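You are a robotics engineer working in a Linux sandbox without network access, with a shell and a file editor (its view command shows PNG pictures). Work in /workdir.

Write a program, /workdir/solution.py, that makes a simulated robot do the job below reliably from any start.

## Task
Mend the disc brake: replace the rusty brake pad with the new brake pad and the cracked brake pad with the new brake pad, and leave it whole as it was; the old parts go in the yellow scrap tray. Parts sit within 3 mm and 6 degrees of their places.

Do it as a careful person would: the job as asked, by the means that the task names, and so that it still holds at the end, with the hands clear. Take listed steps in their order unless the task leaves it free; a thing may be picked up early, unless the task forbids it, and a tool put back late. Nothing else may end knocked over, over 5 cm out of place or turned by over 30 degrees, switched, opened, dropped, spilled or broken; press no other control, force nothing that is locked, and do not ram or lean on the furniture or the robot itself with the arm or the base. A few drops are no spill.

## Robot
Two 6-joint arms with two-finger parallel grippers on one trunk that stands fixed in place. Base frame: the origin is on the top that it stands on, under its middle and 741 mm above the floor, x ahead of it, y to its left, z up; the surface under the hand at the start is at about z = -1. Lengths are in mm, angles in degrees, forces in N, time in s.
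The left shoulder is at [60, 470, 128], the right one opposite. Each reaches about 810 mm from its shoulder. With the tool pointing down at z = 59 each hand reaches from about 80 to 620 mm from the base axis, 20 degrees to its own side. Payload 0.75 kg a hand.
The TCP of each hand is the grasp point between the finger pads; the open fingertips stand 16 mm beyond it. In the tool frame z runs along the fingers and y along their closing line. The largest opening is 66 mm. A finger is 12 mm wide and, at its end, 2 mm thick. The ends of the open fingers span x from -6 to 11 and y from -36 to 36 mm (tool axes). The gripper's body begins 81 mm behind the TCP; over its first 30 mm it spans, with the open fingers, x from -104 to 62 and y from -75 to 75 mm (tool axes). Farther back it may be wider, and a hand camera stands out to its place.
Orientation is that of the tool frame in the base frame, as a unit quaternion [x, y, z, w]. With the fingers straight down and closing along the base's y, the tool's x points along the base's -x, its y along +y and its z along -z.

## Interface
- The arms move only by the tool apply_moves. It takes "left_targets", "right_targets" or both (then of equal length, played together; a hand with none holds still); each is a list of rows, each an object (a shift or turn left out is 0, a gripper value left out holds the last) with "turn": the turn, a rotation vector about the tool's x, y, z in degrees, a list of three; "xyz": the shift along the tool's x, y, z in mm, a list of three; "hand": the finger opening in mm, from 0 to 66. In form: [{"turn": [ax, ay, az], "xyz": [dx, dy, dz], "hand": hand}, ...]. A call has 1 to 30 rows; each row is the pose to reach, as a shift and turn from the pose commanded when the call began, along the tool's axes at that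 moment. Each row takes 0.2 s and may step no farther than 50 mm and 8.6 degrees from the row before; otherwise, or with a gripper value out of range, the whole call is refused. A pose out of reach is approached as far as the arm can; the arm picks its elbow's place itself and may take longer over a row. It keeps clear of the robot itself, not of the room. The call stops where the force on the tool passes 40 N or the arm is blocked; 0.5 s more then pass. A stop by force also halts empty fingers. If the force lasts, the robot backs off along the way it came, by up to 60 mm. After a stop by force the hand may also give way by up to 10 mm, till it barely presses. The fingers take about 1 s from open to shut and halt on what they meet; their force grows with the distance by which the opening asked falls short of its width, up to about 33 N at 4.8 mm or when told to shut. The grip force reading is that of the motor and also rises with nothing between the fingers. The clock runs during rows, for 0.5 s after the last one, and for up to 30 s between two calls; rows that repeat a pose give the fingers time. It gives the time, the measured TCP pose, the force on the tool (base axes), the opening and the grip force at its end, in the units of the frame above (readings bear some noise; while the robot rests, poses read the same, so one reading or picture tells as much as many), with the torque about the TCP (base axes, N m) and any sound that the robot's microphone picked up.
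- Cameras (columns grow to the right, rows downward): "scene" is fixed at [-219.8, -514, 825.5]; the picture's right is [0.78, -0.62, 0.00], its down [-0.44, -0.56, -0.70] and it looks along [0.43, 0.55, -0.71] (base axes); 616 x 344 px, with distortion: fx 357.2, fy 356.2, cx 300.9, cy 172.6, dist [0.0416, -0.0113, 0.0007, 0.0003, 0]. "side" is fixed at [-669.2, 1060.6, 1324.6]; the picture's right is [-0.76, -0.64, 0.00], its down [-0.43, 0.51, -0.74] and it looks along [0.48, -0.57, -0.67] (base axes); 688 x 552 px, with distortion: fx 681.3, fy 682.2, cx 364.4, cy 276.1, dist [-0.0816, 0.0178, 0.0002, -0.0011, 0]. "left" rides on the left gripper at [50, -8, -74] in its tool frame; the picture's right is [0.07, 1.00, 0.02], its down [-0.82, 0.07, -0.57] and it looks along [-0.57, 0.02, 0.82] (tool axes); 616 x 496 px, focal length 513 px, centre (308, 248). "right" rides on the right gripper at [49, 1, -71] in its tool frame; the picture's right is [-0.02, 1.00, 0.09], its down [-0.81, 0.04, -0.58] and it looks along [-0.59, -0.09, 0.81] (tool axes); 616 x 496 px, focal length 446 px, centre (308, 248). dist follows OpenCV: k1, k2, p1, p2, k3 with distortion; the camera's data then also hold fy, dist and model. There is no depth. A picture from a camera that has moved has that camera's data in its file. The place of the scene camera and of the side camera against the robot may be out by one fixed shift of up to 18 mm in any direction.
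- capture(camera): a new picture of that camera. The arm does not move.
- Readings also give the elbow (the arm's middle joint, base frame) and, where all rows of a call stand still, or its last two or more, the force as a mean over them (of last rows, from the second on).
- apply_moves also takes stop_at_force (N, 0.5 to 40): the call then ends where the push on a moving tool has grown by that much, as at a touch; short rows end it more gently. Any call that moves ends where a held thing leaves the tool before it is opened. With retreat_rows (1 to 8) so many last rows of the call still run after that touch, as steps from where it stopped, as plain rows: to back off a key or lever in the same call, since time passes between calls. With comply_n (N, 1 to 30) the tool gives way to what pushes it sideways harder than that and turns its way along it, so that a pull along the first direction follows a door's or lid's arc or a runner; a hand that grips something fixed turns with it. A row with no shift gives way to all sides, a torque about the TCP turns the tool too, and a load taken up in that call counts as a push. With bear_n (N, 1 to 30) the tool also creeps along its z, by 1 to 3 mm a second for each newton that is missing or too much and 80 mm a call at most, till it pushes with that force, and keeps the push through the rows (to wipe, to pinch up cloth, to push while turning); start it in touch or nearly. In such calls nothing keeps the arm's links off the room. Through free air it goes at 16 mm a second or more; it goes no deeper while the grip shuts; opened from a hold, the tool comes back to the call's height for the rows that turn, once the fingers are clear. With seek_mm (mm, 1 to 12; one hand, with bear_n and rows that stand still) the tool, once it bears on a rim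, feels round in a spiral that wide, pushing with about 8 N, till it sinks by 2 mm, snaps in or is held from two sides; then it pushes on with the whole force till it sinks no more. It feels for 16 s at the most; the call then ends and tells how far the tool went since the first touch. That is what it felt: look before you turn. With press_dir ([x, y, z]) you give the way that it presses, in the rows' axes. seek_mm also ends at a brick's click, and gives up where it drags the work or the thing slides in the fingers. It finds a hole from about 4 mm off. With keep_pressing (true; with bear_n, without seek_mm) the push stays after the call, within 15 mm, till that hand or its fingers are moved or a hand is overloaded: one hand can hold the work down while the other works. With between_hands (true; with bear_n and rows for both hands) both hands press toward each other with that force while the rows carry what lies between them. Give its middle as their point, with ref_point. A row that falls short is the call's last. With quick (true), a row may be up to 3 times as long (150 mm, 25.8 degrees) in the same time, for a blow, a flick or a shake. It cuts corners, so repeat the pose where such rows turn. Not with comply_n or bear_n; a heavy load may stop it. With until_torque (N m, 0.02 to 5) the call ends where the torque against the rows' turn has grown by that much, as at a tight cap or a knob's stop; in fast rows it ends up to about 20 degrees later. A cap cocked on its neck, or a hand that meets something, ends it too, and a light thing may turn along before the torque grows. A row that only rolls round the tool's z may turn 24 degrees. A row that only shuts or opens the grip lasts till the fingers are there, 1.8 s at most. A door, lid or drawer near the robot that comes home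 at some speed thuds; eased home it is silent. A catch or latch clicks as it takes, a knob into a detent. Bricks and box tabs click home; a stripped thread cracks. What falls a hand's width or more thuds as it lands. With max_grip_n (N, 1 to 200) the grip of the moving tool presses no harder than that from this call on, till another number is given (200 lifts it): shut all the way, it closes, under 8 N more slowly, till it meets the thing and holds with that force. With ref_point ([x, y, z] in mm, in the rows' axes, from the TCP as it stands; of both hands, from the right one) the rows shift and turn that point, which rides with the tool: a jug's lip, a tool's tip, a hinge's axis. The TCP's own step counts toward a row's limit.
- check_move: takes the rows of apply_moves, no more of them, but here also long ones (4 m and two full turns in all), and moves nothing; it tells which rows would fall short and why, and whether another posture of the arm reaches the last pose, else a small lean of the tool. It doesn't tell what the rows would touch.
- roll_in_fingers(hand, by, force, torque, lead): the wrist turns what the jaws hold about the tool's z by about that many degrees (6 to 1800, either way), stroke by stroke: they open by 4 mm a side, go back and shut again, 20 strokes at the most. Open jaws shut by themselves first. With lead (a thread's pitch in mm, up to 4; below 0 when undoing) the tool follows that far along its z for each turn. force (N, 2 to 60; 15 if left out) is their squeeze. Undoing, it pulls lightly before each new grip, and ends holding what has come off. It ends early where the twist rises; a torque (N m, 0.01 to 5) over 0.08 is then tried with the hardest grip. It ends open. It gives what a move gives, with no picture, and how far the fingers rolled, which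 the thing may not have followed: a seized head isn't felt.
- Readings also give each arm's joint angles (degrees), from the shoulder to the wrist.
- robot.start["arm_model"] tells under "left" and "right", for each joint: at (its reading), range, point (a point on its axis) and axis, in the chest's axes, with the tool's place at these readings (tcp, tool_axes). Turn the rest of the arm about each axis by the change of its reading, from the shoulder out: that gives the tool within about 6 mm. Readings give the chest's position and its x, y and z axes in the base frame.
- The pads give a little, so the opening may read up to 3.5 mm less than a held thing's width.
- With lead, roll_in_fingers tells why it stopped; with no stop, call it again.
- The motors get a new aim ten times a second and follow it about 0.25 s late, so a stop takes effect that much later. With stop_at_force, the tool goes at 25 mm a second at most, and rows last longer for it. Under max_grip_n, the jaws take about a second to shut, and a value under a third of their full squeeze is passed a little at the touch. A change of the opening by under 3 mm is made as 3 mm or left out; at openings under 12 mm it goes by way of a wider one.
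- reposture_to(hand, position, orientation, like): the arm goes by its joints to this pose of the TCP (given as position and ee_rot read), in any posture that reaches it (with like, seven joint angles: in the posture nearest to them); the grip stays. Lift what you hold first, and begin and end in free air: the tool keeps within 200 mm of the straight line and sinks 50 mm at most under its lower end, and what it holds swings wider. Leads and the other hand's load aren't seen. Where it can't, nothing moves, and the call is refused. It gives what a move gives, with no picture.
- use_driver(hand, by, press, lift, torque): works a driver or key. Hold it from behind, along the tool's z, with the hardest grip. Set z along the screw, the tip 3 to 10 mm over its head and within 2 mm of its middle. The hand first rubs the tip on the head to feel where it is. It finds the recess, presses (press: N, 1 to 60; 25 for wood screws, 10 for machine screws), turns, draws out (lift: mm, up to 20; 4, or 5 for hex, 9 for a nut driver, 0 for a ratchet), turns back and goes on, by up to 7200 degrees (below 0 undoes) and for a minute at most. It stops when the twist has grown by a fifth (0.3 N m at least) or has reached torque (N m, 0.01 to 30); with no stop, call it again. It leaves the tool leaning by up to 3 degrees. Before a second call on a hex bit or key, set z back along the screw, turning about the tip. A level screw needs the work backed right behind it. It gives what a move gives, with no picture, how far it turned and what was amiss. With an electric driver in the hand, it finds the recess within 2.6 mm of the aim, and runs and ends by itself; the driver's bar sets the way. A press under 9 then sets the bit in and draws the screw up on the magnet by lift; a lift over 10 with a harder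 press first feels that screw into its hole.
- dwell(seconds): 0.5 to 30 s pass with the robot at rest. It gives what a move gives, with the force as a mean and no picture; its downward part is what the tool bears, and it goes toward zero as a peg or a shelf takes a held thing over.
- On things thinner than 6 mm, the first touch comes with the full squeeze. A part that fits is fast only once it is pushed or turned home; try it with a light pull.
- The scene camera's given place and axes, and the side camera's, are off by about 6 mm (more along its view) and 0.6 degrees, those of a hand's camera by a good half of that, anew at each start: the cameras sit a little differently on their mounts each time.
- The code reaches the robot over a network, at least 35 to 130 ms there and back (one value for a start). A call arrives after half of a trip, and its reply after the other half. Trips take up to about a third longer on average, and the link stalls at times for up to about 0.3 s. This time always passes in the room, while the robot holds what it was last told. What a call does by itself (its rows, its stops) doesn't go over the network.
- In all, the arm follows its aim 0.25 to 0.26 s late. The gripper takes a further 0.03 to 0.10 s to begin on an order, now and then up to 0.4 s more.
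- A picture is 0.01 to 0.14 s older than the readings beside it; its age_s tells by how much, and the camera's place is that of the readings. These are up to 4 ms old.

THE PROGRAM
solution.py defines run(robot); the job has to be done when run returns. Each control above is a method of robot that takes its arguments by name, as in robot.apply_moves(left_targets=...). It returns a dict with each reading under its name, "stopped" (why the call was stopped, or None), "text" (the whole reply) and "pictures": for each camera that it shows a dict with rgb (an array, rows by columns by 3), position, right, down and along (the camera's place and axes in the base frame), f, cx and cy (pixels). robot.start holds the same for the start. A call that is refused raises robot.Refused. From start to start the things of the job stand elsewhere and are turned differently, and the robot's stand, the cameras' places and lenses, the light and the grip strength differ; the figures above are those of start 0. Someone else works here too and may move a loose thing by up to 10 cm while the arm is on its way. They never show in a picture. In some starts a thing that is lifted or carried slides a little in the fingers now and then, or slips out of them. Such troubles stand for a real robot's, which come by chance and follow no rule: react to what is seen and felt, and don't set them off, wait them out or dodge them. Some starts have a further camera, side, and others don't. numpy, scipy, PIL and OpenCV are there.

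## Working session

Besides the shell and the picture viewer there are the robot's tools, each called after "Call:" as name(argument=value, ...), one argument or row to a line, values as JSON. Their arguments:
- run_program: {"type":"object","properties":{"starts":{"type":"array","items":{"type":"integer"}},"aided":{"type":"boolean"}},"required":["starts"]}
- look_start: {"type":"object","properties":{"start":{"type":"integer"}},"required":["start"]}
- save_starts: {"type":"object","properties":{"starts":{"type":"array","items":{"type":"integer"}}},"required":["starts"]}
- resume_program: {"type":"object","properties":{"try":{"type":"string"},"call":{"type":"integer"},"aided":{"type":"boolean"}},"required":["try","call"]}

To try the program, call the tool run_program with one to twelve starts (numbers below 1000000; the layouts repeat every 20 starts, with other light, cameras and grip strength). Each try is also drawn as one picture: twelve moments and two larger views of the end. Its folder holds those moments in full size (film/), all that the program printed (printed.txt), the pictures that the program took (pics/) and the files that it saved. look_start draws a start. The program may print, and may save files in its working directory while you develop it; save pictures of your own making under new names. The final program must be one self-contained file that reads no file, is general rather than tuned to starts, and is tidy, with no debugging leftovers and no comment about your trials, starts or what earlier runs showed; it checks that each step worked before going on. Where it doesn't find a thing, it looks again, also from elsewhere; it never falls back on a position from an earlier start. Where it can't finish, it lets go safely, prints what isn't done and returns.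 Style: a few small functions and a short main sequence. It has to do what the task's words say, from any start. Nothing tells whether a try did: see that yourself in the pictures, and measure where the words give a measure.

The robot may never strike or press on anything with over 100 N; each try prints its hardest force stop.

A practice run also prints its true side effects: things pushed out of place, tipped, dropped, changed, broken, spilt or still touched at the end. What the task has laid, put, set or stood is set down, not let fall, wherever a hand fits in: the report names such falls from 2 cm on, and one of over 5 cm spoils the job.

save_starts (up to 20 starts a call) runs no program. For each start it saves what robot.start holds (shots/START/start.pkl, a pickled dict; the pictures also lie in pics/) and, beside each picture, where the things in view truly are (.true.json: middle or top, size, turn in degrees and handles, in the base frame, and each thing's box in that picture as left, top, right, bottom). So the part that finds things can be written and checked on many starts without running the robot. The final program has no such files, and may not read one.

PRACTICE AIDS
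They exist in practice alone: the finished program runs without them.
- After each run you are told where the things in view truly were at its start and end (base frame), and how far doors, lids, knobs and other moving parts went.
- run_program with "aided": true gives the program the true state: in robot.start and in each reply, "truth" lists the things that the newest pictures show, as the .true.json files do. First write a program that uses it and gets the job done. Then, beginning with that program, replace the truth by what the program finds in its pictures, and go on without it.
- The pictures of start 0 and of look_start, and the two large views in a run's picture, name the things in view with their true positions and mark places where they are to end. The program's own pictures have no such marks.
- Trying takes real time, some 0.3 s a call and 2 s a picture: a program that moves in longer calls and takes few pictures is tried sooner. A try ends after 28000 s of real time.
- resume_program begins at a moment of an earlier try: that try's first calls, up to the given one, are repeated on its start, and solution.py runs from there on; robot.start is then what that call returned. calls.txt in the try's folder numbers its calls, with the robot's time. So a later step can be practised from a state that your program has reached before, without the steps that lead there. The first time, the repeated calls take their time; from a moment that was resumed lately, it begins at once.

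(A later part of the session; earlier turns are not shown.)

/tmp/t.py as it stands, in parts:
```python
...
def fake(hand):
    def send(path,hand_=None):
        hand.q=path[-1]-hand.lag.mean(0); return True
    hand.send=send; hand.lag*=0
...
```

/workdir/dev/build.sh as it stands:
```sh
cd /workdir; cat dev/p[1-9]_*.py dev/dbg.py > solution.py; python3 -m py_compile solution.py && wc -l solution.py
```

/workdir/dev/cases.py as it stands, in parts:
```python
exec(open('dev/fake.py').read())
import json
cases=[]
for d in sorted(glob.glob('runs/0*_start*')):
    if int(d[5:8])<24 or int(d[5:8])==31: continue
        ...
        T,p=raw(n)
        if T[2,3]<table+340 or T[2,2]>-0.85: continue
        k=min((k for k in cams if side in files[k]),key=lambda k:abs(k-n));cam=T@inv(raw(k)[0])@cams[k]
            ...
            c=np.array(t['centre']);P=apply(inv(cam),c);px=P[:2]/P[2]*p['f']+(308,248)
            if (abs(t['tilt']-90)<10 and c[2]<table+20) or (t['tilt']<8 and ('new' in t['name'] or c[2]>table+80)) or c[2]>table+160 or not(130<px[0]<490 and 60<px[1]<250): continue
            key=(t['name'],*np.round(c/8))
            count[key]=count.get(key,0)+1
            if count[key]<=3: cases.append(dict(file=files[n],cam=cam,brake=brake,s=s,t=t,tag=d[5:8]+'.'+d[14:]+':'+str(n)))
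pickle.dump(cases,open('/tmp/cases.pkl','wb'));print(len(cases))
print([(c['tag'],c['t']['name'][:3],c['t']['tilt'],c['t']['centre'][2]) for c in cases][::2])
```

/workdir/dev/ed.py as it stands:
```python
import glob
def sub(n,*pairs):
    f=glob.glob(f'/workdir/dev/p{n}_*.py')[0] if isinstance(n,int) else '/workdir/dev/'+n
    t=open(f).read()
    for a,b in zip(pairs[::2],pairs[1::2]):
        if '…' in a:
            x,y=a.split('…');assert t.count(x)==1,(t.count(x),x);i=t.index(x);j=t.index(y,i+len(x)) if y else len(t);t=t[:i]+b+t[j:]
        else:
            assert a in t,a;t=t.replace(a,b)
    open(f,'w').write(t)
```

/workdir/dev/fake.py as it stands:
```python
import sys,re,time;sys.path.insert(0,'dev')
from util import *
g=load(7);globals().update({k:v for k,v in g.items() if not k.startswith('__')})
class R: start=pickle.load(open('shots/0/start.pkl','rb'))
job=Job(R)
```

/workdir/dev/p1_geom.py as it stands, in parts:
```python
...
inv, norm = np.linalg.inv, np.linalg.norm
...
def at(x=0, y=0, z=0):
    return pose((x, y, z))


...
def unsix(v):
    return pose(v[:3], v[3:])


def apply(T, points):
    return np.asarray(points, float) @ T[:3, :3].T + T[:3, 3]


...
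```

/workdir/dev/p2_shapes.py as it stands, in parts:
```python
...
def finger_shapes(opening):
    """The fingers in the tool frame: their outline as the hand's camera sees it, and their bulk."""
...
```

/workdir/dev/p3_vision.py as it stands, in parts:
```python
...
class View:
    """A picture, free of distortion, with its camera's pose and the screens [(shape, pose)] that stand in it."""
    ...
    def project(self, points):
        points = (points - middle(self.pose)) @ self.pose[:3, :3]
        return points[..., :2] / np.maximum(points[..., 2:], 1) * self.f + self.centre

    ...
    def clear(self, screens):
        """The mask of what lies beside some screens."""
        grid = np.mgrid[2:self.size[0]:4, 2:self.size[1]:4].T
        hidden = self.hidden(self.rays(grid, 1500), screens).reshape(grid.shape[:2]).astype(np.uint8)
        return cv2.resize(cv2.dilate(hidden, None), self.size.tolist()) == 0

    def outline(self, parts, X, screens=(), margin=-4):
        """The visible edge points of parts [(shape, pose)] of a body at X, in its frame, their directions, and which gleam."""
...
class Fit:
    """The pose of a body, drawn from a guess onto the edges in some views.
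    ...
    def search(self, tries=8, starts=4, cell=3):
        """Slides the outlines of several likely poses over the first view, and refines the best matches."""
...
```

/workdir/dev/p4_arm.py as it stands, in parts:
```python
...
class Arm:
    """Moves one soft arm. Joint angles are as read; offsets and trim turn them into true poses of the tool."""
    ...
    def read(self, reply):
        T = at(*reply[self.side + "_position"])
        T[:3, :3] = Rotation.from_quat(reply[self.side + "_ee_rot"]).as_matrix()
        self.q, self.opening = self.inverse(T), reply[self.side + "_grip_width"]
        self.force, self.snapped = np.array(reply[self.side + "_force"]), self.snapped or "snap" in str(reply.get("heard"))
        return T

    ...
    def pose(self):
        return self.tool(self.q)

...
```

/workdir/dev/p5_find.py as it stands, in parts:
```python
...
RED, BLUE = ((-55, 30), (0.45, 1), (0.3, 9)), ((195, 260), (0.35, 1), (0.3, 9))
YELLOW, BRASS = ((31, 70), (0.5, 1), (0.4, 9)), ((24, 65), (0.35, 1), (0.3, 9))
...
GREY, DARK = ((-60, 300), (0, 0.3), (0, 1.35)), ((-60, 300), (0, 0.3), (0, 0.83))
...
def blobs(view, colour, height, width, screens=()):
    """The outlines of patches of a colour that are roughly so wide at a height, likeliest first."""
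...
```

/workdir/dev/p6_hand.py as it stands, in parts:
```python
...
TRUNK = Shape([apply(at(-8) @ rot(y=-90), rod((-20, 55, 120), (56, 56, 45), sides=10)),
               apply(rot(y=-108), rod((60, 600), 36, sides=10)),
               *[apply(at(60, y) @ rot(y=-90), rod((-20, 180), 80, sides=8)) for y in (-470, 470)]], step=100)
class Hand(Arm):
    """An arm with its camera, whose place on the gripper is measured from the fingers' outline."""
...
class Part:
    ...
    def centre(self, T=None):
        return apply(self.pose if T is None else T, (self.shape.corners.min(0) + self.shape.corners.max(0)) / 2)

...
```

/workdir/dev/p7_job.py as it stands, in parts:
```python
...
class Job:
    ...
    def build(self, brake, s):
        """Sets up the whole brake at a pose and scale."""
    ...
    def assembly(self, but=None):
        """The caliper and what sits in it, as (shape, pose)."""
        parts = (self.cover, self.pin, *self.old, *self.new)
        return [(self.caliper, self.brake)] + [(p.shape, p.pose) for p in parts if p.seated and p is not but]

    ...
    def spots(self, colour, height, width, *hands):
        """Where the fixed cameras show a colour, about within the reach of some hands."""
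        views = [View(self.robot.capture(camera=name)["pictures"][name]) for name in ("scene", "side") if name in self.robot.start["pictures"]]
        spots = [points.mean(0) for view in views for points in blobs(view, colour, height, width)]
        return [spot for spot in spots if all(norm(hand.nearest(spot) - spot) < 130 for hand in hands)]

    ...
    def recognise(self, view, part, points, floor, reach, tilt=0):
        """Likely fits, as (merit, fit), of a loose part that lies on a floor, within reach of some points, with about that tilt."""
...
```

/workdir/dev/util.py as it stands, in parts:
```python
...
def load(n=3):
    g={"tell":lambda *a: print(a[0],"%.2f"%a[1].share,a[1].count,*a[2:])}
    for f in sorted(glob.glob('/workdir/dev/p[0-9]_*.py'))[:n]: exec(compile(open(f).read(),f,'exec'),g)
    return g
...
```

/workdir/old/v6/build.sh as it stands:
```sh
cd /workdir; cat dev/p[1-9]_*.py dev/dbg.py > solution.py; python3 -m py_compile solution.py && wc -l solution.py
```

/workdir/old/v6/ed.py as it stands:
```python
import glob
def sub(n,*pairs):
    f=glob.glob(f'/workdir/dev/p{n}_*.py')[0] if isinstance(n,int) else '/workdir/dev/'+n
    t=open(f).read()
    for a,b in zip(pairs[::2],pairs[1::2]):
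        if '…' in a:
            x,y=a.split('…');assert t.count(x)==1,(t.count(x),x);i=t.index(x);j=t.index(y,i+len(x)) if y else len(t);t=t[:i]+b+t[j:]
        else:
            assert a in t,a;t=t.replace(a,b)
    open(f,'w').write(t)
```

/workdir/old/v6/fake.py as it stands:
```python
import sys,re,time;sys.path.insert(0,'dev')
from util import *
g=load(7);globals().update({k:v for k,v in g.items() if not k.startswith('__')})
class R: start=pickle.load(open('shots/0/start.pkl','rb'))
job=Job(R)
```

```bash
cd /workdir && cat dev/where.py; python3 dev/where.py 34.80 cracked 0 2000 | tail -4; python3 dev/where.py 34.80 rusty 0 2000 | tail -4; python3 dev/where.py 34.82 cracked 0 2000 | tail -4; ls runs | tail -30 | tr '\n' ' '; du -sh runs; ls runs/034_start82/pics | wc -l
```

```text
import pickle,sys
r,s=sys.argv[1].split('.');name=sys.argv[2];a,b=map(int,sys.argv[3:5])
LOG,_=pickle.load(open(f'/workdir/runs/{int(r):03d}_start{s}/log.pkl','rb'))
seen=[]
for e in LOG:
    if a<=e['n']<=b:
        for t in e['r'].get('truth') or []:
            if name in t['name'] and 'centre' in t:
                k=t['centre']+[t['yaw']/3,t['tilt']/3]
                if not any(max(abs(x-y) for x,y in zip(k,o))<4 for o in seen[-2:]):
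                    seen.append(k); print(e['n'],t['centre'],'yaw',t['yaw'],'tilt',t['tilt'],t['foot_top_z'])
549 [180.0, -9.0, 185.0] yaw 101.0 tilt 0 [137.0, 232.0]
550 [180.0, -9.0, 192.0] yaw 101.0 tilt 0 [145.0, 239.0]
552 [179.0, -8.0, 219.0] yaw 101.0 tilt 0 [172.0, 267.0]
553 [109.0, 292.0, 30.0] yaw -179.0 tilt 90 [3.0, 58.0]
498 [146.0, 279.0, 24.0] yaw -167.0 tilt 109 [-1.0, 48.0]
499 [146.0, 279.0, 19.0] yaw -167.0 tilt 109 [-6.0, 43.0]
504 [146.0, 282.0, 10.0] yaw -166.0 tilt 90 [3.0, 17.0]
553 [140.0, 281.0, 10.0] yaw -170.0 tilt 90 [3.0, 17.0]
497 [244.0, -103.0, 168.0] yaw 75.0 tilt 0 [122.0, 214.0]
498 [244.0, -104.0, 173.0] yaw 75.0 tilt 1 [127.0, 220.0]
500 [246.0, -105.0, 199.0] yaw 75.0 tilt 1 [153.0, 245.0]
501 [289.0, 269.0, 36.0] yaw -100.0 tilt 72 [-3.0, 75.0]
029_start64 029_start65 029_start66 029_start67 029_start68 030_start69 030_start70 030_start71 030_start73 030_start74 030_start75 031_start69 032_start70 032_start74 032_start76 032_start77 032_start78 032_start79 033_start70 033_start74 033_start76 033_start77 033_start78 033_start79 034_start80 034_start81 034_start82 034_start83 034_start84 034_start85 5.1G	runs
314
```

```bash
cd /workdir && python3 - <<'E'
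t=open('dev/cases.py').read()
t=t.replace("130<px[0]<490 and 60<px[1]<250","90<px[0]<530 and 50<px[1]<300").replace("abs(t['tilt']-90)<10 and c[2]<table+20","abs(t['tilt']-90)<10 and np.ptp(t['foot_top_z'])<26").replace("count[key]<=3","count[key]<=5")
open('dev/cases.py','w').write(t)
E
python3 dev/cases.py; python3 - <<'E'
import pickle
L,F=pickle.load(open('/workdir/runs/034_start82/log.pkl','rb'))
for e in L:
    if e['name']=='capture' and 501<e['n']<560: print(e['n'],e['kw'],[(t['name'],t.get('centre')) for t in e['r'].get('truth') or [] if 'crack' in t['name']])
E
```

```text
27
[('024.22:503', 'cra', 61, 139.0), ('024.22:535', 'cra', 61, 139.0), ('024.22:631', 'new', 104, 4.0), ('030.70:283', 'cra', 92, 149.0), ('030.74:506', 'new', 90, 3.0), ('030.74:570', 'new', 90, 3.0), ('030.74:645', 'new', 90, 3.0), ('032.79:335', 'cra', 153, 141.0), ('033.79:813', 'new', 70, 13.0), ('034.83:359', 'rus', 90, 146.0), ('034.83:440', 'rus', 90, 146.0), ('034.85:406', 'rus', 0, 45.0), ('034.85:418', 'rus', 0, 45.0), ('034.85:458', 'rus', 0, 45.0)]
512 {'camera': 'left'} [('cracked brake pad', [289.0, 269.0, 36.0])]
514 {'camera': 'left'} [('cracked brake pad', [289.0, 269.0, 36.0])]
517 {'camera': 'left'} [('cracked brake pad', [289.0, 269.0, 36.0])]
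519 {'camera': 'left'} [('cracked brake pad', [289.0, 269.0, 36.0])]
521 {'camera': 'left'} [('cracked brake pad', [289.0, 269.0, 36.0])]
523 {'camera': 'left'} [('cracked brake pad', [289.0, 269.0, 36.0])]
525 {'camera': 'left'} [('cracked brake pad', [289.0, 269.0, 36.0])]
527 {'camera': 'left'} [('cracked brake pad', [289.0, 269.0, 36.0])]
529 {'camera': 'left'} [('cracked brake pad', [289.0, 269.0, 36.0])]
531 {'camera': 'left'} [('cracked brake pad', [289.0, 269.0, 36.0])]
533 {'camera': 'left'} [('cracked brake pad', [289.0, 269.0, 36.0])]
535 {'camera': 'left'} [('cracked brake pad', [289.0, 269.0, 36.0])]
537 {'camera': 'left'} [('cracked brake pad', [289.0, 269.0, 36.0])]
539 {'camera': 'left'} [('cracked brake pad', [289.0, 269.0, 36.0])]
541 {'camera': 'left'} [('cracked brake pad', [289.0, 269.0, 36.0])]
543 {'camera': 'left'} [('cracked brake pad', [289.0, 269.0, 36.0])]
545 {'camera': 'left'} [('cracked brake pad', [289.0, 269.0, 36.0])]
547 {'camera': 'left'} [('cracked brake pad', [289.0, 269.0, 36.0])]
549 {'camera': 'left'} [('cracked brake pad', [289.0, 269.0, 36.0])]
551 {'camera': 'left'} [('cracked brake pad', [289.0, 269.0, 36.0])]
```

```bash
cd /workdir && head -c 300 runs/034_start82/printed.txt; grep -h '^brake' runs/034_start8[345]/printed.txt; python3 - <<'E'
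import pickle
for s in (80,82,83,84,85):
  L,F=pickle.load(open(f'/workdir/runs/034_start{s}/log.pkl','rb'))
  for t in L[0]['r']['truth']:
    if 'cover' in t['name']: print(s,{k:t[k] for k in t if k!='box'})
E
```

```text
7 survey [-6.1 15.  -1.2  3.2  2.1 -2.1] share 0.84 1262 
9 survey [-0.8 15.6  4.  -2.4  0.7 -0.7] share 0.82 939 
11 survey [-2.1 -6.1 -1.8  1.  -0.1  0.4] share 0.90 929 
14 survey [  5.1 -17.8  -9.3   5.    0.3   2.9] share 0.86 1284 
16 survey [-4.4  2.  -3.1 -1.   0.3 -0.3] share 0.81 1190 
19 brake [324.1  23.5 129.6   0.    0.    3.3] s 0.9941 table -5.61916113919321
brake [270.2   1.2 129.1   0.    0.  -12.8] s 0.9961 table -6.3970492262421885
brake [ 274.6 -109.7  137.     0.     0.    -8.5] s 0.9927 table 2.04512712223746
80 {'name': 'pad cover', 'centre': [167.0, -9.0, 151.0], 'size': [71.0, 47.0, 33.0], 'yaw': -79.0, 'tilt': 0, 'foot_top_z': [135.0, 167.0]}
82 {'name': 'pad cover', 'centre': [231.0, -100.0, 142.0], 'size': [69.0, 46.0, 32.0], 'yaw': -105.0, 'tilt': 0, 'foot_top_z': [126.0, 158.0]}
83 {'name': 'pad cover', 'centre': [312.0, 27.0, 145.0], 'size': [71.0, 47.0, 33.0], 'yaw': -86.0, 'tilt': 0, 'foot_top_z': [128.0, 161.0]}
84 {'name': 'pad cover', 'centre': [274.0, 1.0, 145.0], 'size': [71.0, 47.0, 33.0], 'yaw': -103.0, 'tilt': 0, 'foot_top_z': [128.0, 161.0]}
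85 {'name': 'pad cover', 'centre': [265.0, -109.0, 151.0], 'size': [72.0, 47.0, 33.0], 'yaw': -99.0, 'tilt': 0, 'foot_top_z': [134.0, 167.0]}
```

```bash
cd /workdir && grep -h '^brake' runs/034_start8[02]/printed.txt; sed -e "s/glob.glob('runs\/0\*_start\*')/['runs\/034_start82']/" -e "s/^            if (abs(t/            if 'crack' in t['name'] and 501<n<540: print(n,px,t['tilt'],t['foot_top_z'],T[2,3])\n&/" -e "s/cases.pkl/c2.pkl/" dev/cases.py > /tmp/c.py; python3 /tmp/c.py; ls runs/034_start82/pics | sort -n | tail -3; python3 -c "
import pickle
L,F=pickle.load(open('/workdir/runs/034_start82/log.pkl','rb'));print(sum(e['name']=='capture' for e in L), [e['n'] for e in L if e['name']=='capture'][150:160])"
```

```text
brake [164.  -10.1 135.5   0.    0.   10.4] s 0.9882 table 1.1054511438898658
brake [234.  -94.7 127.2   0.    0.  -14.7] s 0.9590 table -3.2202402836528705
0
[]
808_left.png
810_left.json
810_left.png
153 [746, 748, 750]
```

```bash
cd /workdir && cat >> /tmp/c.py <<'E'
for e in caps:
    if 501<e['n']<530: print(e['n'],files.get(e['n']),raw(e['n'])[0][2].round(2))
E
python3 /tmp/c.py; ls runs/034_start82/pics/*.png | sed 's/.*\///' | tr '\n' ' ' | cut -c1-700
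```

```text
0
[]
512 runs/034_start82/pics/559_left.png [ -0.01   1.    -0.   231.3 ]
514 runs/034_start82/pics/561_left.png [ -0.05   0.99  -0.09 227.7 ]
517 runs/034_start82/pics/565_left.png [  0.04   0.61  -0.79 402.9 ]
519 runs/034_start82/pics/567_left.png [  0.03   0.6   -0.8  403.5 ]
521 runs/034_start82/pics/569_left.png [  0.04   0.88  -0.48 387.9 ]
523 runs/034_start82/pics/571_left.png [  0.04   0.93  -0.37 376.3 ]
525 runs/034_start82/pics/573_left.png [  0.11   0.65  -0.75 401.9 ]
527 runs/034_start82/pics/576_left.png [  0.04   0.66  -0.75 295.5 ]
529 runs/034_start82/pics/578_left.png [  0.05   0.66  -0.75 286.9 ]
000_left.png 000_right.png 000_scene.png 000_side.png 002_scene.png 003_side.png 005_right.png 008_right.png 010_right.png 013_right.png 017_right.png 020_right.png 024_left.png 026_left.png 029_left.png 033_left.png 036_left.png 040_right.png 043_right.png 089_right.png 093_right.png 096_right.png 099_right.png 102_right.png 104_right.png 110_right.png 137_right.png 140_right.png 216_right.png 220_right.png 222_right.png 224_right.png 253_scene.png 254_side.png 256_left.png 259_left.png 308_left.png 311_left.png 313_left.png 315_left.png 318_left.png 320_left.png 322_left.png 324_left.png 335_right.png 337_right.png 339_right.png 342_right.png 344_right.png 346_right.png 348_right.png 351_r
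```

```bash
cd /workdir && sed -i 's/T\[2,2\]>-0.85/T[2,2]>-0.72/; s/count\[key\]<=5/count[key]<=4/' dev/cases.py && python3 dev/cases.py && cat > dev/evalc.py <<'E'
exec(open('dev/fake.py').read())
import json
from PIL import Image
g['tell']=lambda *a:None
cases=[c for c in pickle.load(open('/tmp/cases.pkl','rb')) if re.search(sys.argv[1],c['tag']) and c['t']['centre'][2]<100]
for c in cases:
    job.build(c['brake'],c['s']);p=json.load(open(c['file'][:-4]+'.json'));p['rgb']=np.array(Image.open(c['file']).convert('RGB'))
    view=View(p);hand=job.left if 'left' in c['file'] else job.right
    view.pose=c['cam'];view.screens=[(finger_shapes(66)[1],c['cam']@inv(hand.camera))]
    part={'rus':job.old[0],'cra':job.old[1],'new':job.new[0]}[c['t']['name'][:3]]
    for q in (job.cover,job.pin,*job.old): q.seated=False
    part.pose=None;true=np.array(c['t']['centre']);spot=np.r_[true[:2]+(25,-20),job.table+20]
    patches = [points.mean(0) for points in blobs(view, part.colour, spot[2], part.size, [(TRUNK, at()), *job.assembly()])]
    likely = sorted((p for p in patches if norm(p - spot) < 300), key=lambda p: norm(p - spot))[:3]
    grid = spot + np.mgrid[-110:111:110, -110:111:110, :1].reshape(3, -1).T
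    out=[];t0=time.time()
    for where in ((likely, job.table, 40), (grid, job.table, 75), (likely, job.table + 10, 50, 22)):
        out.append([(round(w),round(norm((part.centre(f.pose)-true)[:2])),round(f.pose[2,1],1)) for w,f in job.recognise(view,part,*where)][:3])
    print(c['tag'],c['t']['name'][:3],c['t']['tilt'],c['t']['foot_top_z'],*[str(o).replace('np.float64','') for o in out],round(time.time()-t0),flush=True)
E
python3 dev/evalc.py '034|033'
```

```text
52
[('024.22:341', 'cra', 61, 139.0), ('024.22:524', 'cra', 61, 139.0), ('024.22:631', 'new', 104, 4.0), ('024.31:384', 'cra', 61, 148.0), ('024.31:454', 'cra', 61, 148.0), ('024.31:917', 'new', 61, 148.0), ('030.70:363', 'cra', 92, 149.0), ('030.73:272', 'cra', 79, 144.0), ('030.74:537', 'new', 90, 3.0), ('030.74:614', 'new', 90, 3.0), ('032.76:296', 'cra', 94, 143.0), ('032.76:349', 'cra', 122, 136.0), ('032.79:292', 'cra', 102, 132.0), ('032.79:343', 'cra', 153, 141.0), ('032.79:399', 'cra', 153, 141.0), ('033.77:447', 'new', 82, 8.0), ('033.79:813', 'new', 70, 13.0), ('034.80:573', 'cra', 90, 30.0), ('034.80:647', 'new', 11, 58.0), ('034.80:713', 'cra', 90, 30.0), ('034.80:875', 'new', 11, 58.0), ('034.82:660', 'cra', 72, 36.0), ('034.83:391', 'rus', 90, 146.0), ('034.83:423', 'rus', 90, 146.0), ('034.85:406', 'rus', 0, 45.0), ('034.85:418', 'rus', 0, 45.0)]
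033.74:277 cra 76 [7.0, 60.0] [(122, 66, (-1.0)), (91, 58, (1.0)), (46, 129, (-1.0))] [(216, 55, (0.0)), (185, 74, (-1.0)), (110, 94, (-1.0))] [(200, 85, (0.4)), (198, 75, (-1.0)), (185, 53, (-0.3))] 34
033.77:447 new 82 [-5.0, 22.0] [(52, 175, (0.0))] [(86, 180, (-0.0))] [(134, 116, (-0.8)), (121, 124, (-0.7)), (119, 99, (-0.7))] 29
033.79:660 cra 60 [-5.0, 53.0] [(154, 102, (0.1))] [(159, 2, (0.0)), (153, 102, (0.1)), (88, 250, (1.0))] [(143, 102, (0.1))] 18
033.79:813 new 70 [-9.0, 35.0] [] [(179, 1, (-0.0)), (78, 75, (0.9)), (77, 86, (1.0))] [] 10
033.79:834 new 70 [-9.0, 35.0] [] [(147, 2, (-0.0)), (62, 74, (-1.0)), (53, 45, (1.0))] [] 11
034.80:573 cra 90 [3.0, 58.0] [(112, 12, (1.0)), (99, 66, (1.0))] [(125, 12, (0.9)), (108, 67, (1.0)), (90, 72, (-1.0))] [(138, 17, (0.9)), (69, 63, (0.3))] 28
034.80:645 cra 90 [3.0, 58.0] [(194, 10, (0.9)), (79, 27, (-0.9)), (42, 26, (0.2))] [(143, 10, (0.9)), (65, 213, (1.0)), (62, 21, (0.9))] [(133, 8, (0.9)), (123, 17, (0.7)), (106, 11, (0.8))] 18
034.80:647 new 11 [6.0, 110.0] [(92, 75, (1.0)), (75, 66, (-0.0))] [(126, 63, (-0.0)), (71, 66, (-0.0)), (50, 74, (-0.1))] [(136, 63, (0.0)), (78, 72, (1.0)), (77, 80, (0.2))] 19
034.80:671 cra 90 [3.0, 58.0] [] [(45, 59, (-1.0)), (32, 63, (-1.0))] [(216, 269, (0.8)), (161, 292, (0.8)), (152, 334, (0.8))] 27
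034.80:713 cra 90 [3.0, 58.0] [(170, 31, (0.1)), (154, 13, (-1.0))] [(102, 74, (-1.0)), (101, 9, (1.0)), (47, 135, (0.4))] [(211, 13, (1.0)), (51, 51, (1.0))] 28
034.80:841 new 11 [6.0, 110.0] [(109, 67, (0.3)), (95, 77, (1.0))] [(110, 66, (0.2)), (75, 69, (0.0)), (54, 75, (1.0))] [(142, 66, (0.0)), (72, 75, (0.1)), (60, 80, (-1.0))] 19
034.80:875 new 11 [6.0, 110.0] [(58, 11, (-0.2))] [(56, 118, (0.9)), (45, 11, (-0.2))] [] 28
034.82:616 cra 72 [-3.0, 75.0] [(43, 168, (-0.2))] [(80, 274, (1.0)), (44, 168, (-0.2))] [(185, 248, (-0.7)), (83, 275, (-0.6)), (62, 246, (-0.7))] 35
034.82:660 cra 72 [-3.0, 75.0] [] [(34, 151, (0.0)), (19, 90, (-0.2))] [] 8
034.84:476 cra 55 [-6.0, 60.0] [] [(109, 6, (0.0)), (108, 206, (-0.0)), (37, 176, (-0.1))] [] 17
034.85:406 rus 0 [-3.0, 92.0] [(171, 4, (-0.0)), (43, 16, (-0.9))] [(173, 6, (-0.0)), (75, 16, (1.0))] [(175, 6, (-0.0)), (81, 19, (1.0)), (70, 11, (-0.2))] 19
034.85:408 rus 0 [-3.0, 92.0] [(164, 4, (-0.0)), (128, 17, (1.0))] [(163, 4, (-0.0)), (128, 17, (1.0)), (25, 38, (-1.0))] [(174, 5, (-0.0)), (101, 11, (0.8)), (57, 18, (-0.9))] 18
034.85:418 rus 0 [-3.0, 92.0] [(174, 62, (-0.1)), (44, 49, (1.0))] [(161, 57, (0.1)), (45, 37, (1.0))] [(160, 72, (-0.4)), (56, 69, (0.4)), (51, 68, (0.5))] 20
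034.85:439 rus 0 [-3.0, 92.0] [(100, 63, (-0.0))] [(100, 63, (-0.0))] [(137, 58, (-0.1))] 19
```

```bash
cd /workdir && sed -e "s/^    out=\[\];t0/    img=view.rgb.copy();out=[];t0/" -e "s/^        out.append(.*/        R_=list(job.recognise(view,part,*where))[:2];out.append([round(w) for w,f in R_])\n        for w,f in R_:\n            for u,v in view.project(apply(f.pose,view.outline(f.parts,f.pose,f.screens)[0])).round().astype(int): cv2.circle(img,(int(u),int(v)),0,[(255,0,0),(0,255,0),(255,0,255)][len(out)-1])/" -e "s/^    print(c\['tag'\]/    cv2.circle(img,view.project(true).astype(int).tolist(),5,(0,255,255));IM.append(img)\n&/" -e "s/^import json/import json;IM=[]/" dev/evalc.py > dev/evald.py; echo "Image.fromarray(np.vstack([np.hstack(IM[:2]),np.hstack(IM[2:4])])).save('pics/a.png')" >> dev/evald.py; python3 dev/evald.py '74:277|80:671|82:616|85:418'
```

```text
033.74:277 cra 76 [7.0, 60.0] [122, 91] [216, 185] [200, 198] 34
034.80:671 cra 90 [3.0, 58.0] [] [45, 32] [216, 161] 26
034.82:616 cra 72 [-3.0, 75.0] [43] [80, 44] [185, 83] 34
034.85:418 rus 0 [-3.0, 92.0] [174, 44] [161, 45] [160, 56] 20
```

View /workdir/pics/a.png

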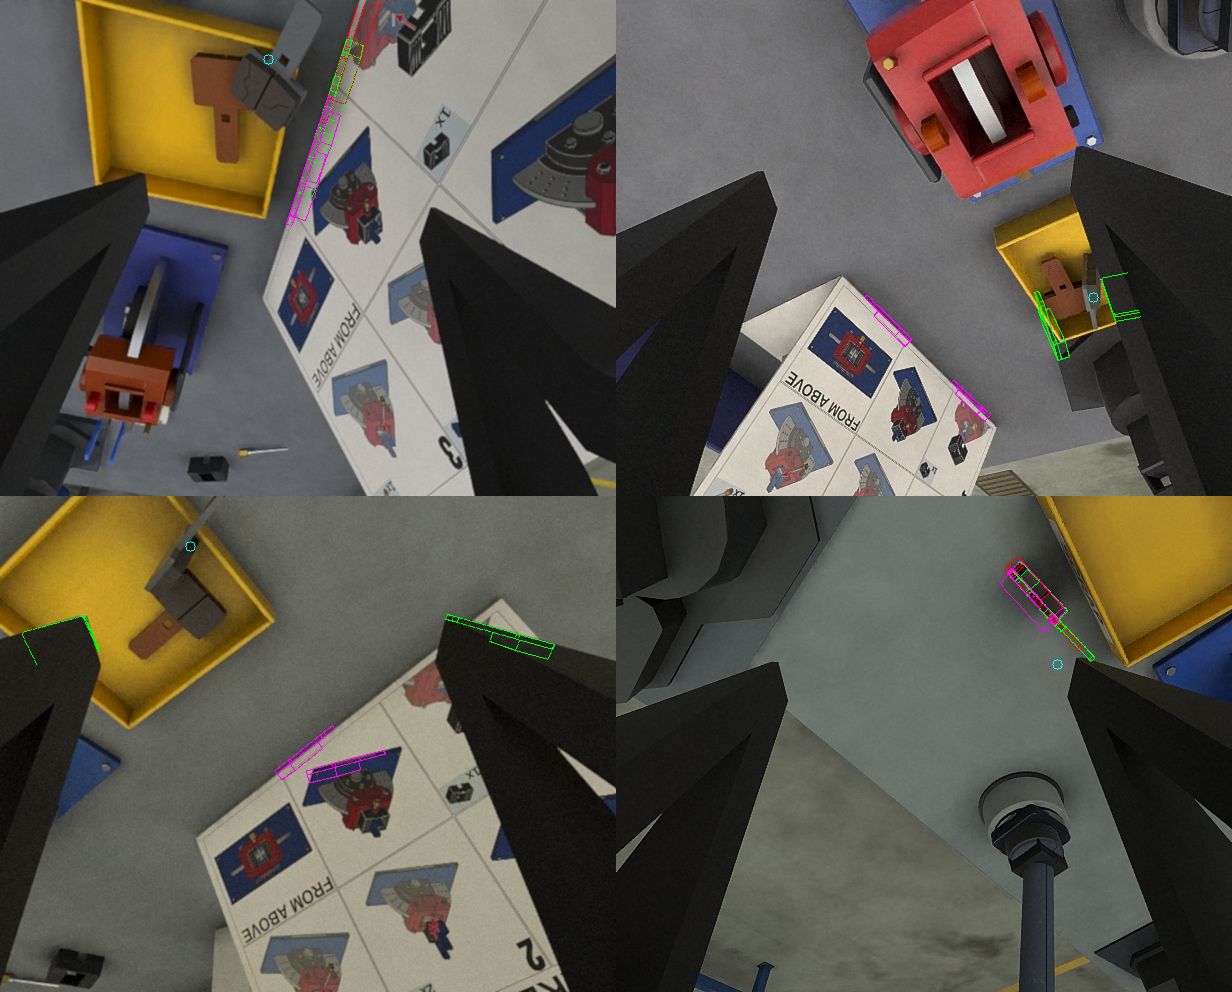

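```bash
cd /workdir/dev && cat > /tmp/e.py <<'E'
from ed import sub
sub(5,'''    """How well the coloured solids of a part at X cover the patch of that colour round it (0 to 1)."""\n''',
'''    """How well the coloured solids of a part at X cover the patch of that colour round it (0 to 1).

    Grey is all around, so for a grey part it counts instead that it is not seen edge-on.
    """\n''',
"    astray = 0 if part.colour in (GREY, DARK) else (seen","""    lack = max(2000 * (view.f / 2 / norm(part.centre(X) - eye)) ** 2 - (shares.min(0) < 1).sum(), 0)
    astray = lack if part.colour in (GREY, DARK) else (seen""")
E
PYTHONPATH=. python3 /tmp/e.py; cd ..; bash dev/build.sh; (python3 dev/evalc.py '033.7[49]:[26]|034.82|034.84' > /tmp/o1 &  python3 dev/evalc.py '034.80:(573|645|671|713)' >/tmp/o2; wait); cat /tmp/o1 /tmp/o2
```

```text
1344 solution.py
033.74:277 cra 76 [7.0, 60.0] [(48, 58, (1.0)), (34, 129, (-1.0)), (25, 111, (-0.2))] [(78, 14, (0.1)), (55, 71, (1.0)), (39, 222, (-0.8))] [(51, 56, (0.9))] 34
033.79:660 cra 60 [-5.0, 53.0] [(154, 102, (0.1))] [(159, 2, (0.0)), (153, 102, (0.1)), (45, 250, (1.0))] [(143, 102, (0.1))] 18
034.82:616 cra 72 [-3.0, 75.0] [(43, 168, (-0.2))] [(48, 274, (1.0)), (44, 168, (-0.2))] [(62, 163, (-0.3))] 33
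034.82:660 cra 72 [-3.0, 75.0] [] [(34, 151, (0.0)), (19, 90, (-0.2))] [] 8
034.84:476 cra 55 [-6.0, 60.0] [] [(109, 6, (0.0))] [] 18
034.80:573 cra 90 [3.0, 58.0] [(58, 66, (1.0))] [(54, 67, (1.0)), (54, 72, (-1.0))] [] 26
034.80:645 cra 90 [3.0, 58.0] [] [(46, 213, (1.0)), (26, 72, (1.0))] [(65, 17, (0.7))] 17
034.80:671 cra 90 [3.0, 58.0] [] [(32, 63, (-1.0))] [(86, 334, (0.8))] 25
034.80:713 cra 90 [3.0, 58.0] [] [(47, 135, (0.4)), (34, 3, (0.9))] [] 28
```

```bash
cd /workdir && sed -i 's/lack = max(2000 \*/lack = max(1400 */' dev/p5_find.py && bash dev/build.sh; (python3 dev/evalc.py '033.7[49]:[26]|034.82|034.84' > /tmp/o1 &  python3 dev/evalc.py '034.80:(573|645|671|713)' >/tmp/o2; wait); cat /tmp/o1 /tmp/o2
```

```text
1344 solution.py
033.74:277 cra 76 [7.0, 60.0] [(76, 66, (-1.0)), (71, 58, (1.0)), (46, 129, (-1.0))] [(128, 74, (-1.0)), (125, 55, (0.0)), (78, 14, (0.1))] [(131, 85, (0.4)), (131, 75, (-1.0)), (76, 56, (0.9))] 33
033.79:660 cra 60 [-5.0, 53.0] [(154, 102, (0.1))] [(159, 2, (0.0)), (153, 102, (0.1)), (67, 250, (1.0))] [(143, 102, (0.1))] 17
034.82:616 cra 72 [-3.0, 75.0] [(43, 168, (-0.2))] [(72, 274, (1.0)), (44, 168, (-0.2))] [(105, 248, (-0.7)), (62, 163, (-0.3)), (50, 137, (-0.8))] 33
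034.82:660 cra 72 [-3.0, 75.0] [] [(34, 151, (0.0)), (19, 90, (-0.2))] [] 8
034.84:476 cra 55 [-6.0, 60.0] [] [(109, 6, (0.0))] [] 17
034.80:573 cra 90 [3.0, 58.0] [(87, 66, (1.0)), (78, 12, (1.0))] [(88, 12, (0.9)), (82, 72, (-1.0)), (80, 67, (1.0))] [(97, 17, (0.9)), (62, 63, (0.3))] 26
034.80:645 cra 90 [3.0, 58.0] [(134, 10, (0.9)), (59, 27, (-0.9))] [(100, 10, (0.9)), (65, 213, (1.0)), (49, 202, (0.1))] [(107, 6, (1.0)), (102, 17, (0.7)), (81, 11, (0.8))] 16
034.80:671 cra 90 [3.0, 58.0] [] [(32, 63, (-1.0))] [(157, 269, (0.8)), (126, 334, (0.8)), (117, 292, (0.8))] 24
034.80:713 cra 90 [3.0, 58.0] [(106, 13, (-1.0))] [(68, 9, (1.0)), (53, 74, (-1.0)), (47, 135, (0.4))] [(159, 13, (1.0)), (38, 51, (1.0))] 27
```

Call:
save_starts(
  starts=[1000,1001,1002,1003,1004,1005,1006,1007,1008,1009,1010,1011,1012,1013,1014,1015,1016,1017,1018,1019],
)

```text
shots/1000: start.pkl, pics/000_scene.true.json, pics/000_right.true.json, pics/000_left.true.json, pics/000_side.true.json
shots/1001: start.pkl, pics/000_scene.true.json, pics/000_right.true.json, pics/000_left.true.json, pics/000_side.true.json
shots/1002: start.pkl, pics/000_scene.true.json, pics/000_right.true.json, pics/000_left.true.json, pics/000_side.true.json
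shots/1003: start.pkl, pics/000_scene.true.json, pics/000_right.true.json, pics/000_left.true.json, pics/000_side.true.json
shots/1004: start.pkl, pics/000_scene.true.json, pics/000_right.true.json, pics/000_left.true.json, pics/000_side.true.json
shots/1005: start.pkl, pics/000_scene.true.json, pics/000_right.true.json, pics/000_left.true.json, pics/000_side.true.json
shots/1006: start.pkl, pics/000_scene.true.json, pics/000_right.true.json, pics/000_left.true.json, pics/000_side.true.json
shots/1007: start.pkl, pics/000_scene.true.json, pics/000_right.true.json, pics/000_left.true.json, pics/000_side.true.json
shots/1008: start.pkl, pics/000_scene.true.json, pics/000_right.true.json, pics/000_left.true.json, pics/000_side.true.json
shots/1009: start.pkl, pics/000_scene.true.json, pics/000_right.true.json, pics/000_left.true.json, pics/000_side.true.json
shots/1010: start.pkl, pics/000_scene.true.json, pics/000_right.true.json, pics/000_left.true.json, pics/000_side.true.json
shots/1011: start.pkl, pics/000_scene.true.json, pics/000_right.true.json, pics/000_left.true.json, pics/000_side.true.json
shots/1012: start.pkl, pics/000_scene.true.json, pics/000_right.true.json, pics/000_left.true.json, pics/000_side.true.json
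shots/1013: start.pkl, pics/000_scene.true.json, pics/000_right.true.json, pics/000_left.true.json, pics/000_side.true.json
shots/1014: start.pkl, pics/000_scene.true.json, pics/000_right.true.json, pics/000_left.true.json, pics/000_side.true.json
shots/1015: start.pkl, pics/000_scene.true.json, pics/000_right.true.json, pics/000_left.true.json, pics/000_side.true.json
shots/1016: start.pkl, pics/000_scene.true.json, pics/000_right.true.json, pics/000_left.true.json, pics/000_side.true.json
shots/1017: start.pkl, pics/000_scene.true.json, pics/000_right.true.json, pics/000_left.true.json, pics/000_side.true.json
shots/1018: start.pkl, pics/000_scene.true.json, pics/000_right.true.json, pics/000_left.true.json, pics/000_side.true.json
shots/1019: start.pkl, pics/000_scene.true.json, pics/000_right.true.json, pics/000_left.true.json, pics/000_side.true.json
```

Call:
save_starts(
  starts=[1020,1021,1022,1023,1024,1025,1026,1027,1028,1029,1030,1031,1032,1033,1034,1035,1036,1037,1038,1039],
)

```text
shots/1020: start.pkl, pics/000_scene.true.json, pics/000_right.true.json, pics/000_left.true.json, pics/000_side.true.json
shots/1021: start.pkl, pics/000_scene.true.json, pics/000_right.true.json, pics/000_left.true.json, pics/000_side.true.json
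shots/1022: start.pkl, pics/000_scene.true.json, pics/000_right.true.json, pics/000_left.true.json, pics/000_side.true.json
shots/1023: start.pkl, pics/000_scene.true.json, pics/000_right.true.json, pics/000_left.true.json, pics/000_side.true.json
shots/1024: start.pkl, pics/000_scene.true.json, pics/000_right.true.json, pics/000_left.true.json, pics/000_side.true.json
shots/1025: start.pkl, pics/000_scene.true.json, pics/000_right.true.json, pics/000_left.true.json, pics/000_side.true.json
shots/1026: start.pkl, pics/000_scene.true.json, pics/000_right.true.json, pics/000_left.true.json, pics/000_side.true.json
shots/1027: start.pkl, pics/000_scene.true.json, pics/000_right.true.json, pics/000_left.true.json, pics/000_side.true.json
shots/1028: start.pkl, pics/000_scene.true.json, pics/000_right.true.json, pics/000_left.true.json, pics/000_side.true.json
shots/1029: start.pkl, pics/000_scene.true.json, pics/000_right.true.json, pics/000_left.true.json, pics/000_side.true.json
shots/1030: start.pkl, pics/000_scene.true.json, pics/000_right.true.json, pics/000_left.true.json, pics/000_side.true.json
shots/1031: start.pkl, pics/000_scene.true.json, pics/000_right.true.json, pics/000_left.true.json, pics/000_side.true.json
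shots/1032: start.pkl, pics/000_scene.true.json, pics/000_right.true.json, pics/000_left.true.json, pics/000_side.true.json
shots/1033: start.pkl, pics/000_scene.true.json, pics/000_right.true.json, pics/000_left.true.json, pics/000_side.true.json
shots/1034: start.pkl, pics/000_scene.true.json, pics/000_right.true.json, pics/000_left.true.json, pics/000_side.true.json
shots/1035: start.pkl, pics/000_scene.true.json, pics/000_right.true.json, pics/000_left.true.json, pics/000_side.true.json
shots/1036: start.pkl, pics/000_scene.true.json, pics/000_right.true.json, pics/000_left.true.json, pics/000_side.true.json
shots/1037: start.pkl, pics/000_scene.true.json, pics/000_right.true.json, pics/000_left.true.json, pics/000_side.true.json
shots/1038: start.pkl, pics/000_scene.true.json, pics/000_right.true.json, pics/000_left.true.json, pics/000_side.true.json
shots/1039: start.pkl, pics/000_scene.true.json, pics/000_right.true.json, pics/000_left.true.json, pics/000_side.true.json
```

```bash
cd /workdir && cat > dev/spots.py <<'E'
exec(open('dev/fake.py').read())
import json
_s=Fit.search;S=[]
def s_(*a,**k):
    f=_s(*a,**k);S.append(f);return f
Fit.search=s_
for n in sorted(int(x.split('/')[1]) for x in glob.glob('shots/*')):
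    if n<int(sys.argv[1]): continue
    class R:
        start=pickle.load(open(f'shots/{n}/start.pkl','rb'))
        capture=staticmethod(lambda camera: R.start)
    S.clear();job=Job(R);T={}
    for f in glob.glob(f'shots/{n}/pics/*.true.json'):
        j=json.load(open(f));j=j if isinstance(j,list) else j.get('things',j)
        for t in j: T[t['name']]=t
    cov=np.array(T['pad cover']['centre']);tr=np.array([t for k,t in T.items() if 'tray' in k][0]['centre'])
    print(n,len(R.start['pictures']),[round(norm((s-cov)[:2])) for s in job.spots(RED,105,100,job.left,job.right)],[round(norm((s-tr)[:2])) for s in job.spots(YELLOW,25,165,job.left)],['%.2f %.1f'%(f.share,norm(f.change)) for f in S])
E
python3 dev/spots.py 1000
```

```text
Traceback (most recent call last):
  File "/workdir/dev/spots.py", line 16, in <module>
    cov=np.array(T['pad cover']['centre']);tr=np.array([t for k,t in T.items() if 'tray' in k][0]['centre'])
                                                       ~~~~~~~~~~~~~~~~~~~~~~~~~~~~~~~~~~~~~~~~~~^^^^^^^^^^
KeyError: 'centre'
```

```bash
cd /workdir && python3 -c "
import json;j=json.load(open('shots/1000/pics/000_side.true.json'));print([t for t in j if 'tray' in t['name']])"; sed -i "s/\[0\]\['centre'\])$/[0].get('top'))/" dev/spots.py; python3 dev/spots.py 1000
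```

```text
1000 4 [19, 4] [20, 24] ['0.98 2.1', '1.00 2.2']
1001 4 [7, 198, 4] [19, 10] ['0.98 2.3', '1.00 3.4']
1002 4 [14, 11, 278] [16, 30] ['0.99 2.8', '0.99 3.0']
1003 4 [9, 6] [13, 8] ['0.94 2.6', '0.95 2.6']
1004 4 [12, 20, 204] [39, 16] ['1.00 3.0', '1.00 2.0']
1005 4 [7, 21] [6, 6] ['1.00 2.9', '0.65 5.2']
1006 4 [23, 10] [15, 13] ['0.98 3.3', '1.00 1.8']
1007 4 [16, 14] [13, 10] ['1.00 3.0', '1.00 2.2']
1008 4 [10, 9] [7, 59, 85] ['0.98 1.2', '0.99 3.1']
1009 4 [20, 33] [9, 14] ['1.00 2.5', '0.99 2.3']
1010 4 [12, 19] [27, 25] ['0.98 3.1', '1.00 2.7']
1011 4 [19, 185, 46] [28, 4] ['1.00 2.3', '1.00 2.5']
1012 4 [12, 17, 179] [13, 44] ['1.00 1.7', '0.65 1.6']
1013 4 [18, 3] [22, 7] ['1.00 2.2', '0.99 2.9']
1014 4 [13, 5, 162] [6, 8] ['0.99 1.5', '1.00 4.3']
1015 4 [7, 161, 19] [32, 28] ['1.00 3.0', '0.98 1.4']
1016 4 [23, 14] [63, 84, 5] ['1.00 2.5', '1.00 1.9']
1017 4 [27, 14] [4, 10] ['0.98 1.4', '0.97 2.4']
1018 4 [6, 33] [8, 14] ['0.97 1.7', '1.00 2.9']
1019 4 [11, 15] [4, 21] ['0.97 3.4', '0.98 0.9']
1020 4 [18, 3] [36, 20] ['0.96 3.5', '1.00 2.4']
1021 4 [48, 15] [28, 18] ['0.98 1.8', '1.00 2.8']
1022 4 [10, 13] [11, 16] ['0.98 1.7', '1.00 0.6']
1023 4 [26, 9] [47, 87] ['1.00 1.9', '1.00 1.5']
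1024 4 [2, 11] [4, 10] ['1.00 1.4', '1.00 2.5']
1025 4 [23, 10] [15, 11] ['0.99 1.6', '1.00 3.4']
1026 4 [8, 10] [18, 30, 78] ['0.99 2.2', '1.00 1.5']
1027 4 [11, 5] [37, 6] ['1.00 1.4', '1.00 3.0']
1028 4 [30, 20] [32, 19] ['1.00 1.2', '1.00 1.9']
1029 4 [12, 16] [16, 12] ['1.00 2.3', '1.00 2.2']
1030 4 [21, 17] [23, 75, 30] ['0.93 2.2', '1.00 2.5']
1031 4 [4, 11, 204] [27, 9] ['1.00 3.0', '1.00 1.4']
1032 4 [3, 8, 179] [10, 10] ['1.00 2.1', '1.00 2.6']
1033 4 [16, 17] [33, 13] ['0.95 2.4', '0.98 2.0']
1034 4 [21, 18] [30, 32] ['0.98 2.9', '1.00 1.6']
1035 4 [10, 5] [40, 78, 9] ['0.98 1.7', '1.00 1.7']
1036 4 [12, 17] [11, 15] ['1.00 2.4', '1.00 1.9']
1037 4 [14, 8] [29, 6] ['0.99 2.2', '0.98 2.7']
1038 4 [9, 9] [10, 10] ['0.99 3.3', '1.00 1.9']
1039 4 [24, 6] [26, 6] ['0.97 2.0', '0.99 3.2']Traceback (most recent call last):
  File "<string>", line 2, in <module>
    import json;j=json.load(open('shots/1000/pics/000_side.true.json'));print([t for t in j if 'tray' in t['name']])
                                                                                                         ~^^^^^^^^
TypeError: string indices must be integers, not 'str'
```

```bash
cd /workdir && cat > /tmp/t.py <<'E'
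exec(open('dev/fake.py').read())
from PIL import Image
IM=[]
for n in (1005,1012):
    class R: start=pickle.load(open(f'shots/{n}/start.pkl','rb'))
    h=Hand(R,'right');view=View(R.start['pictures']['right'])
    for tr,st in ((8,4),(30,10)):
        f=Fit([view], [(finger_shapes(h.opening)[0], at())], h.pose, (2, 2, 4, 0.25, 0.25, 0.25), view.pose).search(tr,st)
        print(n,(f.change*f.spread).round(2),f.share,f.score)
    img=np.clip(view.rgb*1.6,0,255).astype(np.uint8)
    for u,v in view.project(apply(f.pose,view.outline(f.parts,f.pose)[0])).round().astype(int): cv2.circle(img,(int(u),int(v)),0,(0,255,0))
    IM.append(img)
Image.fromarray(np.hstack(IM)).save('pics/a.png')
E
python3 /tmp/t.py
```

```text
1005 [ 3.07  5.43 -0.06  0.38  0.44 -0.87] 0.6504854368932039 25.54043732376224
1005 [ 6.08  1.69  9.35 -0.25  0.42  0.34] 1.0 137.13718011473986
1012 [-2.26  1.48 -1.35  0.14 -0.12 -0.01] 0.6497175141242938 73.46679889087808
1012 [-0.45  0.14  9.53 -0.03 -0.05  0.17] 0.9852216748768473 149.5073356797429
```

View /workdir/pics/a.png

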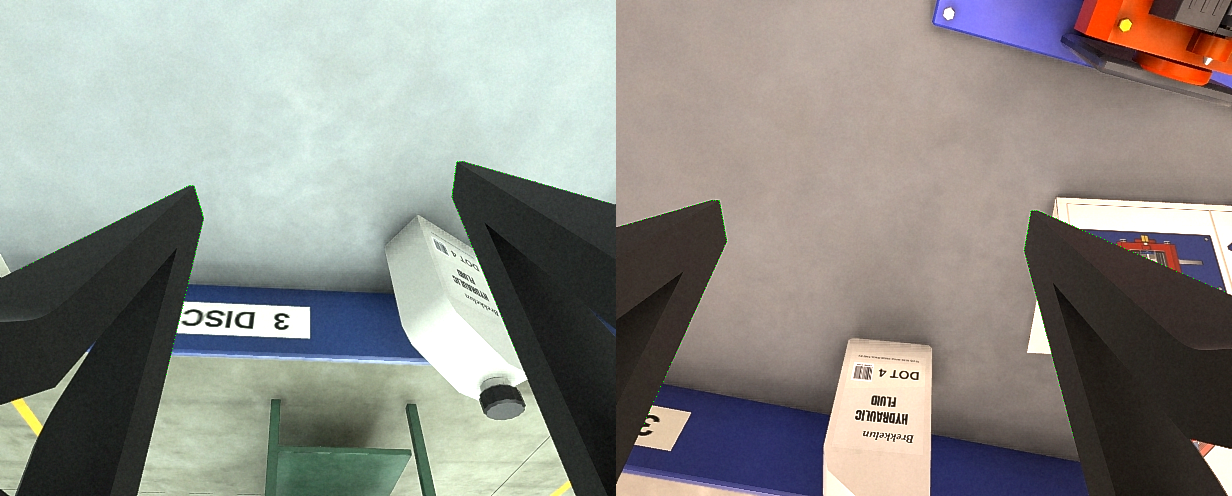

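```bash
cd /workdir && cat > /tmp/t.py <<'E'
exec(open('dev/fake.py').read())
rng=np.random.default_rng(int(sys.argv[1]));bad={};C=[]
for n in sorted(int(x.split('/')[1]) for x in glob.glob('shots/*'))[int(sys.argv[1])::2]:
    class R: start=pickle.load(open(f'shots/{n}/start.pkl','rb'))
    for side in ('left','right'):
        h=Arm(R,side);view=View(R.start['pictures'][side]);body=[(finger_shapes(h.opening)[0], at())]
        f=Fit([view], body, h.pose, (2, 2, 4, 0.25, 0.25, 0.25), view.pose).search(100,16);C.append(f.change*f.spread)
        if f.share<0.9: print(n,side,f.share)
        e=rng.normal(size=6);e=e/norm(e[:3])*4*(2,2,4,.1,.1,.1);guess=view.pose@unsix(e)@inv(view.pose)@f.pose
        for a in ((8,4),(40,10),(150,16)):
            t=time.time();k=Fit([view], body, guess, (2, 2, 4, 0.25, 0.25, 0.25), view.pose).search(*a)
            if k.share<f.share-0.1: bad.setdefault(a,[]).append(e[:3].round().tolist())
print(len(C),np.mean(C,0).round(2),np.std(C,0).round(2),time.time()-t,{a:(len(b),b[:6]) for a,b in bad.items()})
E
python3 /tmp/t.py 0 & python3 /tmp/t.py 1; wait
```

```text
1014 right 0.6305418719211823
60 [ 0.88  1.19 -0.72 -0.01  0.    0.  ] [1.95 1.88 4.64 0.21 0.24 0.25] 0.3242490291595459 {(8, 4): (29, [[2.0, -2.0, 15.0], [-7.0, -1.0, -8.0], [6.0, 1.0, -10.0], [-8.0, -2.0, -2.0], [-5.0, -1.0, 12.0], [-7.0, 2.0, 5.0]]), (40, 10): (22, [[2.0, -2.0, 15.0], [-7.0, -1.0, -8.0], [-5.0, -1.0, 12.0], [-7.0, 2.0, 5.0], [1.0, -3.0, -15.0], [-8.0, 1.0, -4.0]]), (150, 16): (23, [[2.0, -2.0, 15.0], [-7.0, -1.0, -8.0], [-5.0, -1.0, 12.0], [-7.0, 2.0, 5.0], [-7.0, 3.0, 6.0], [1.0, -3.0, -15.0]])}
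60 [ 0.88  0.64 -0.98  0.01 -0.01 -0.01] [1.93 2.08 4.21 0.18 0.24 0.22] 0.3181278705596924 {(8, 4): (34, [[-7.0, -1.0, -9.0], [0.0, 2.0, -15.0], [1.0, 3.0, -14.0], [-1.0, -4.0, 14.0], [8.0, 2.0, -2.0], [-1.0, 0.0, -16.0]]), (40, 10): (26, [[-7.0, -1.0, -9.0], [0.0, 2.0, -15.0], [1.0, 3.0, -14.0], [-1.0, -4.0, 14.0], [8.0, 2.0, -2.0], [-1.0, 0.0, -16.0]]), (150, 16): (20, [[-7.0, -1.0, -9.0], [0.0, 2.0, -15.0], [1.0, 3.0, -14.0], [-1.0, -4.0, 14.0], [8.0, 2.0, -2.0], [-1.0, 0.0, -16.0]])}
```

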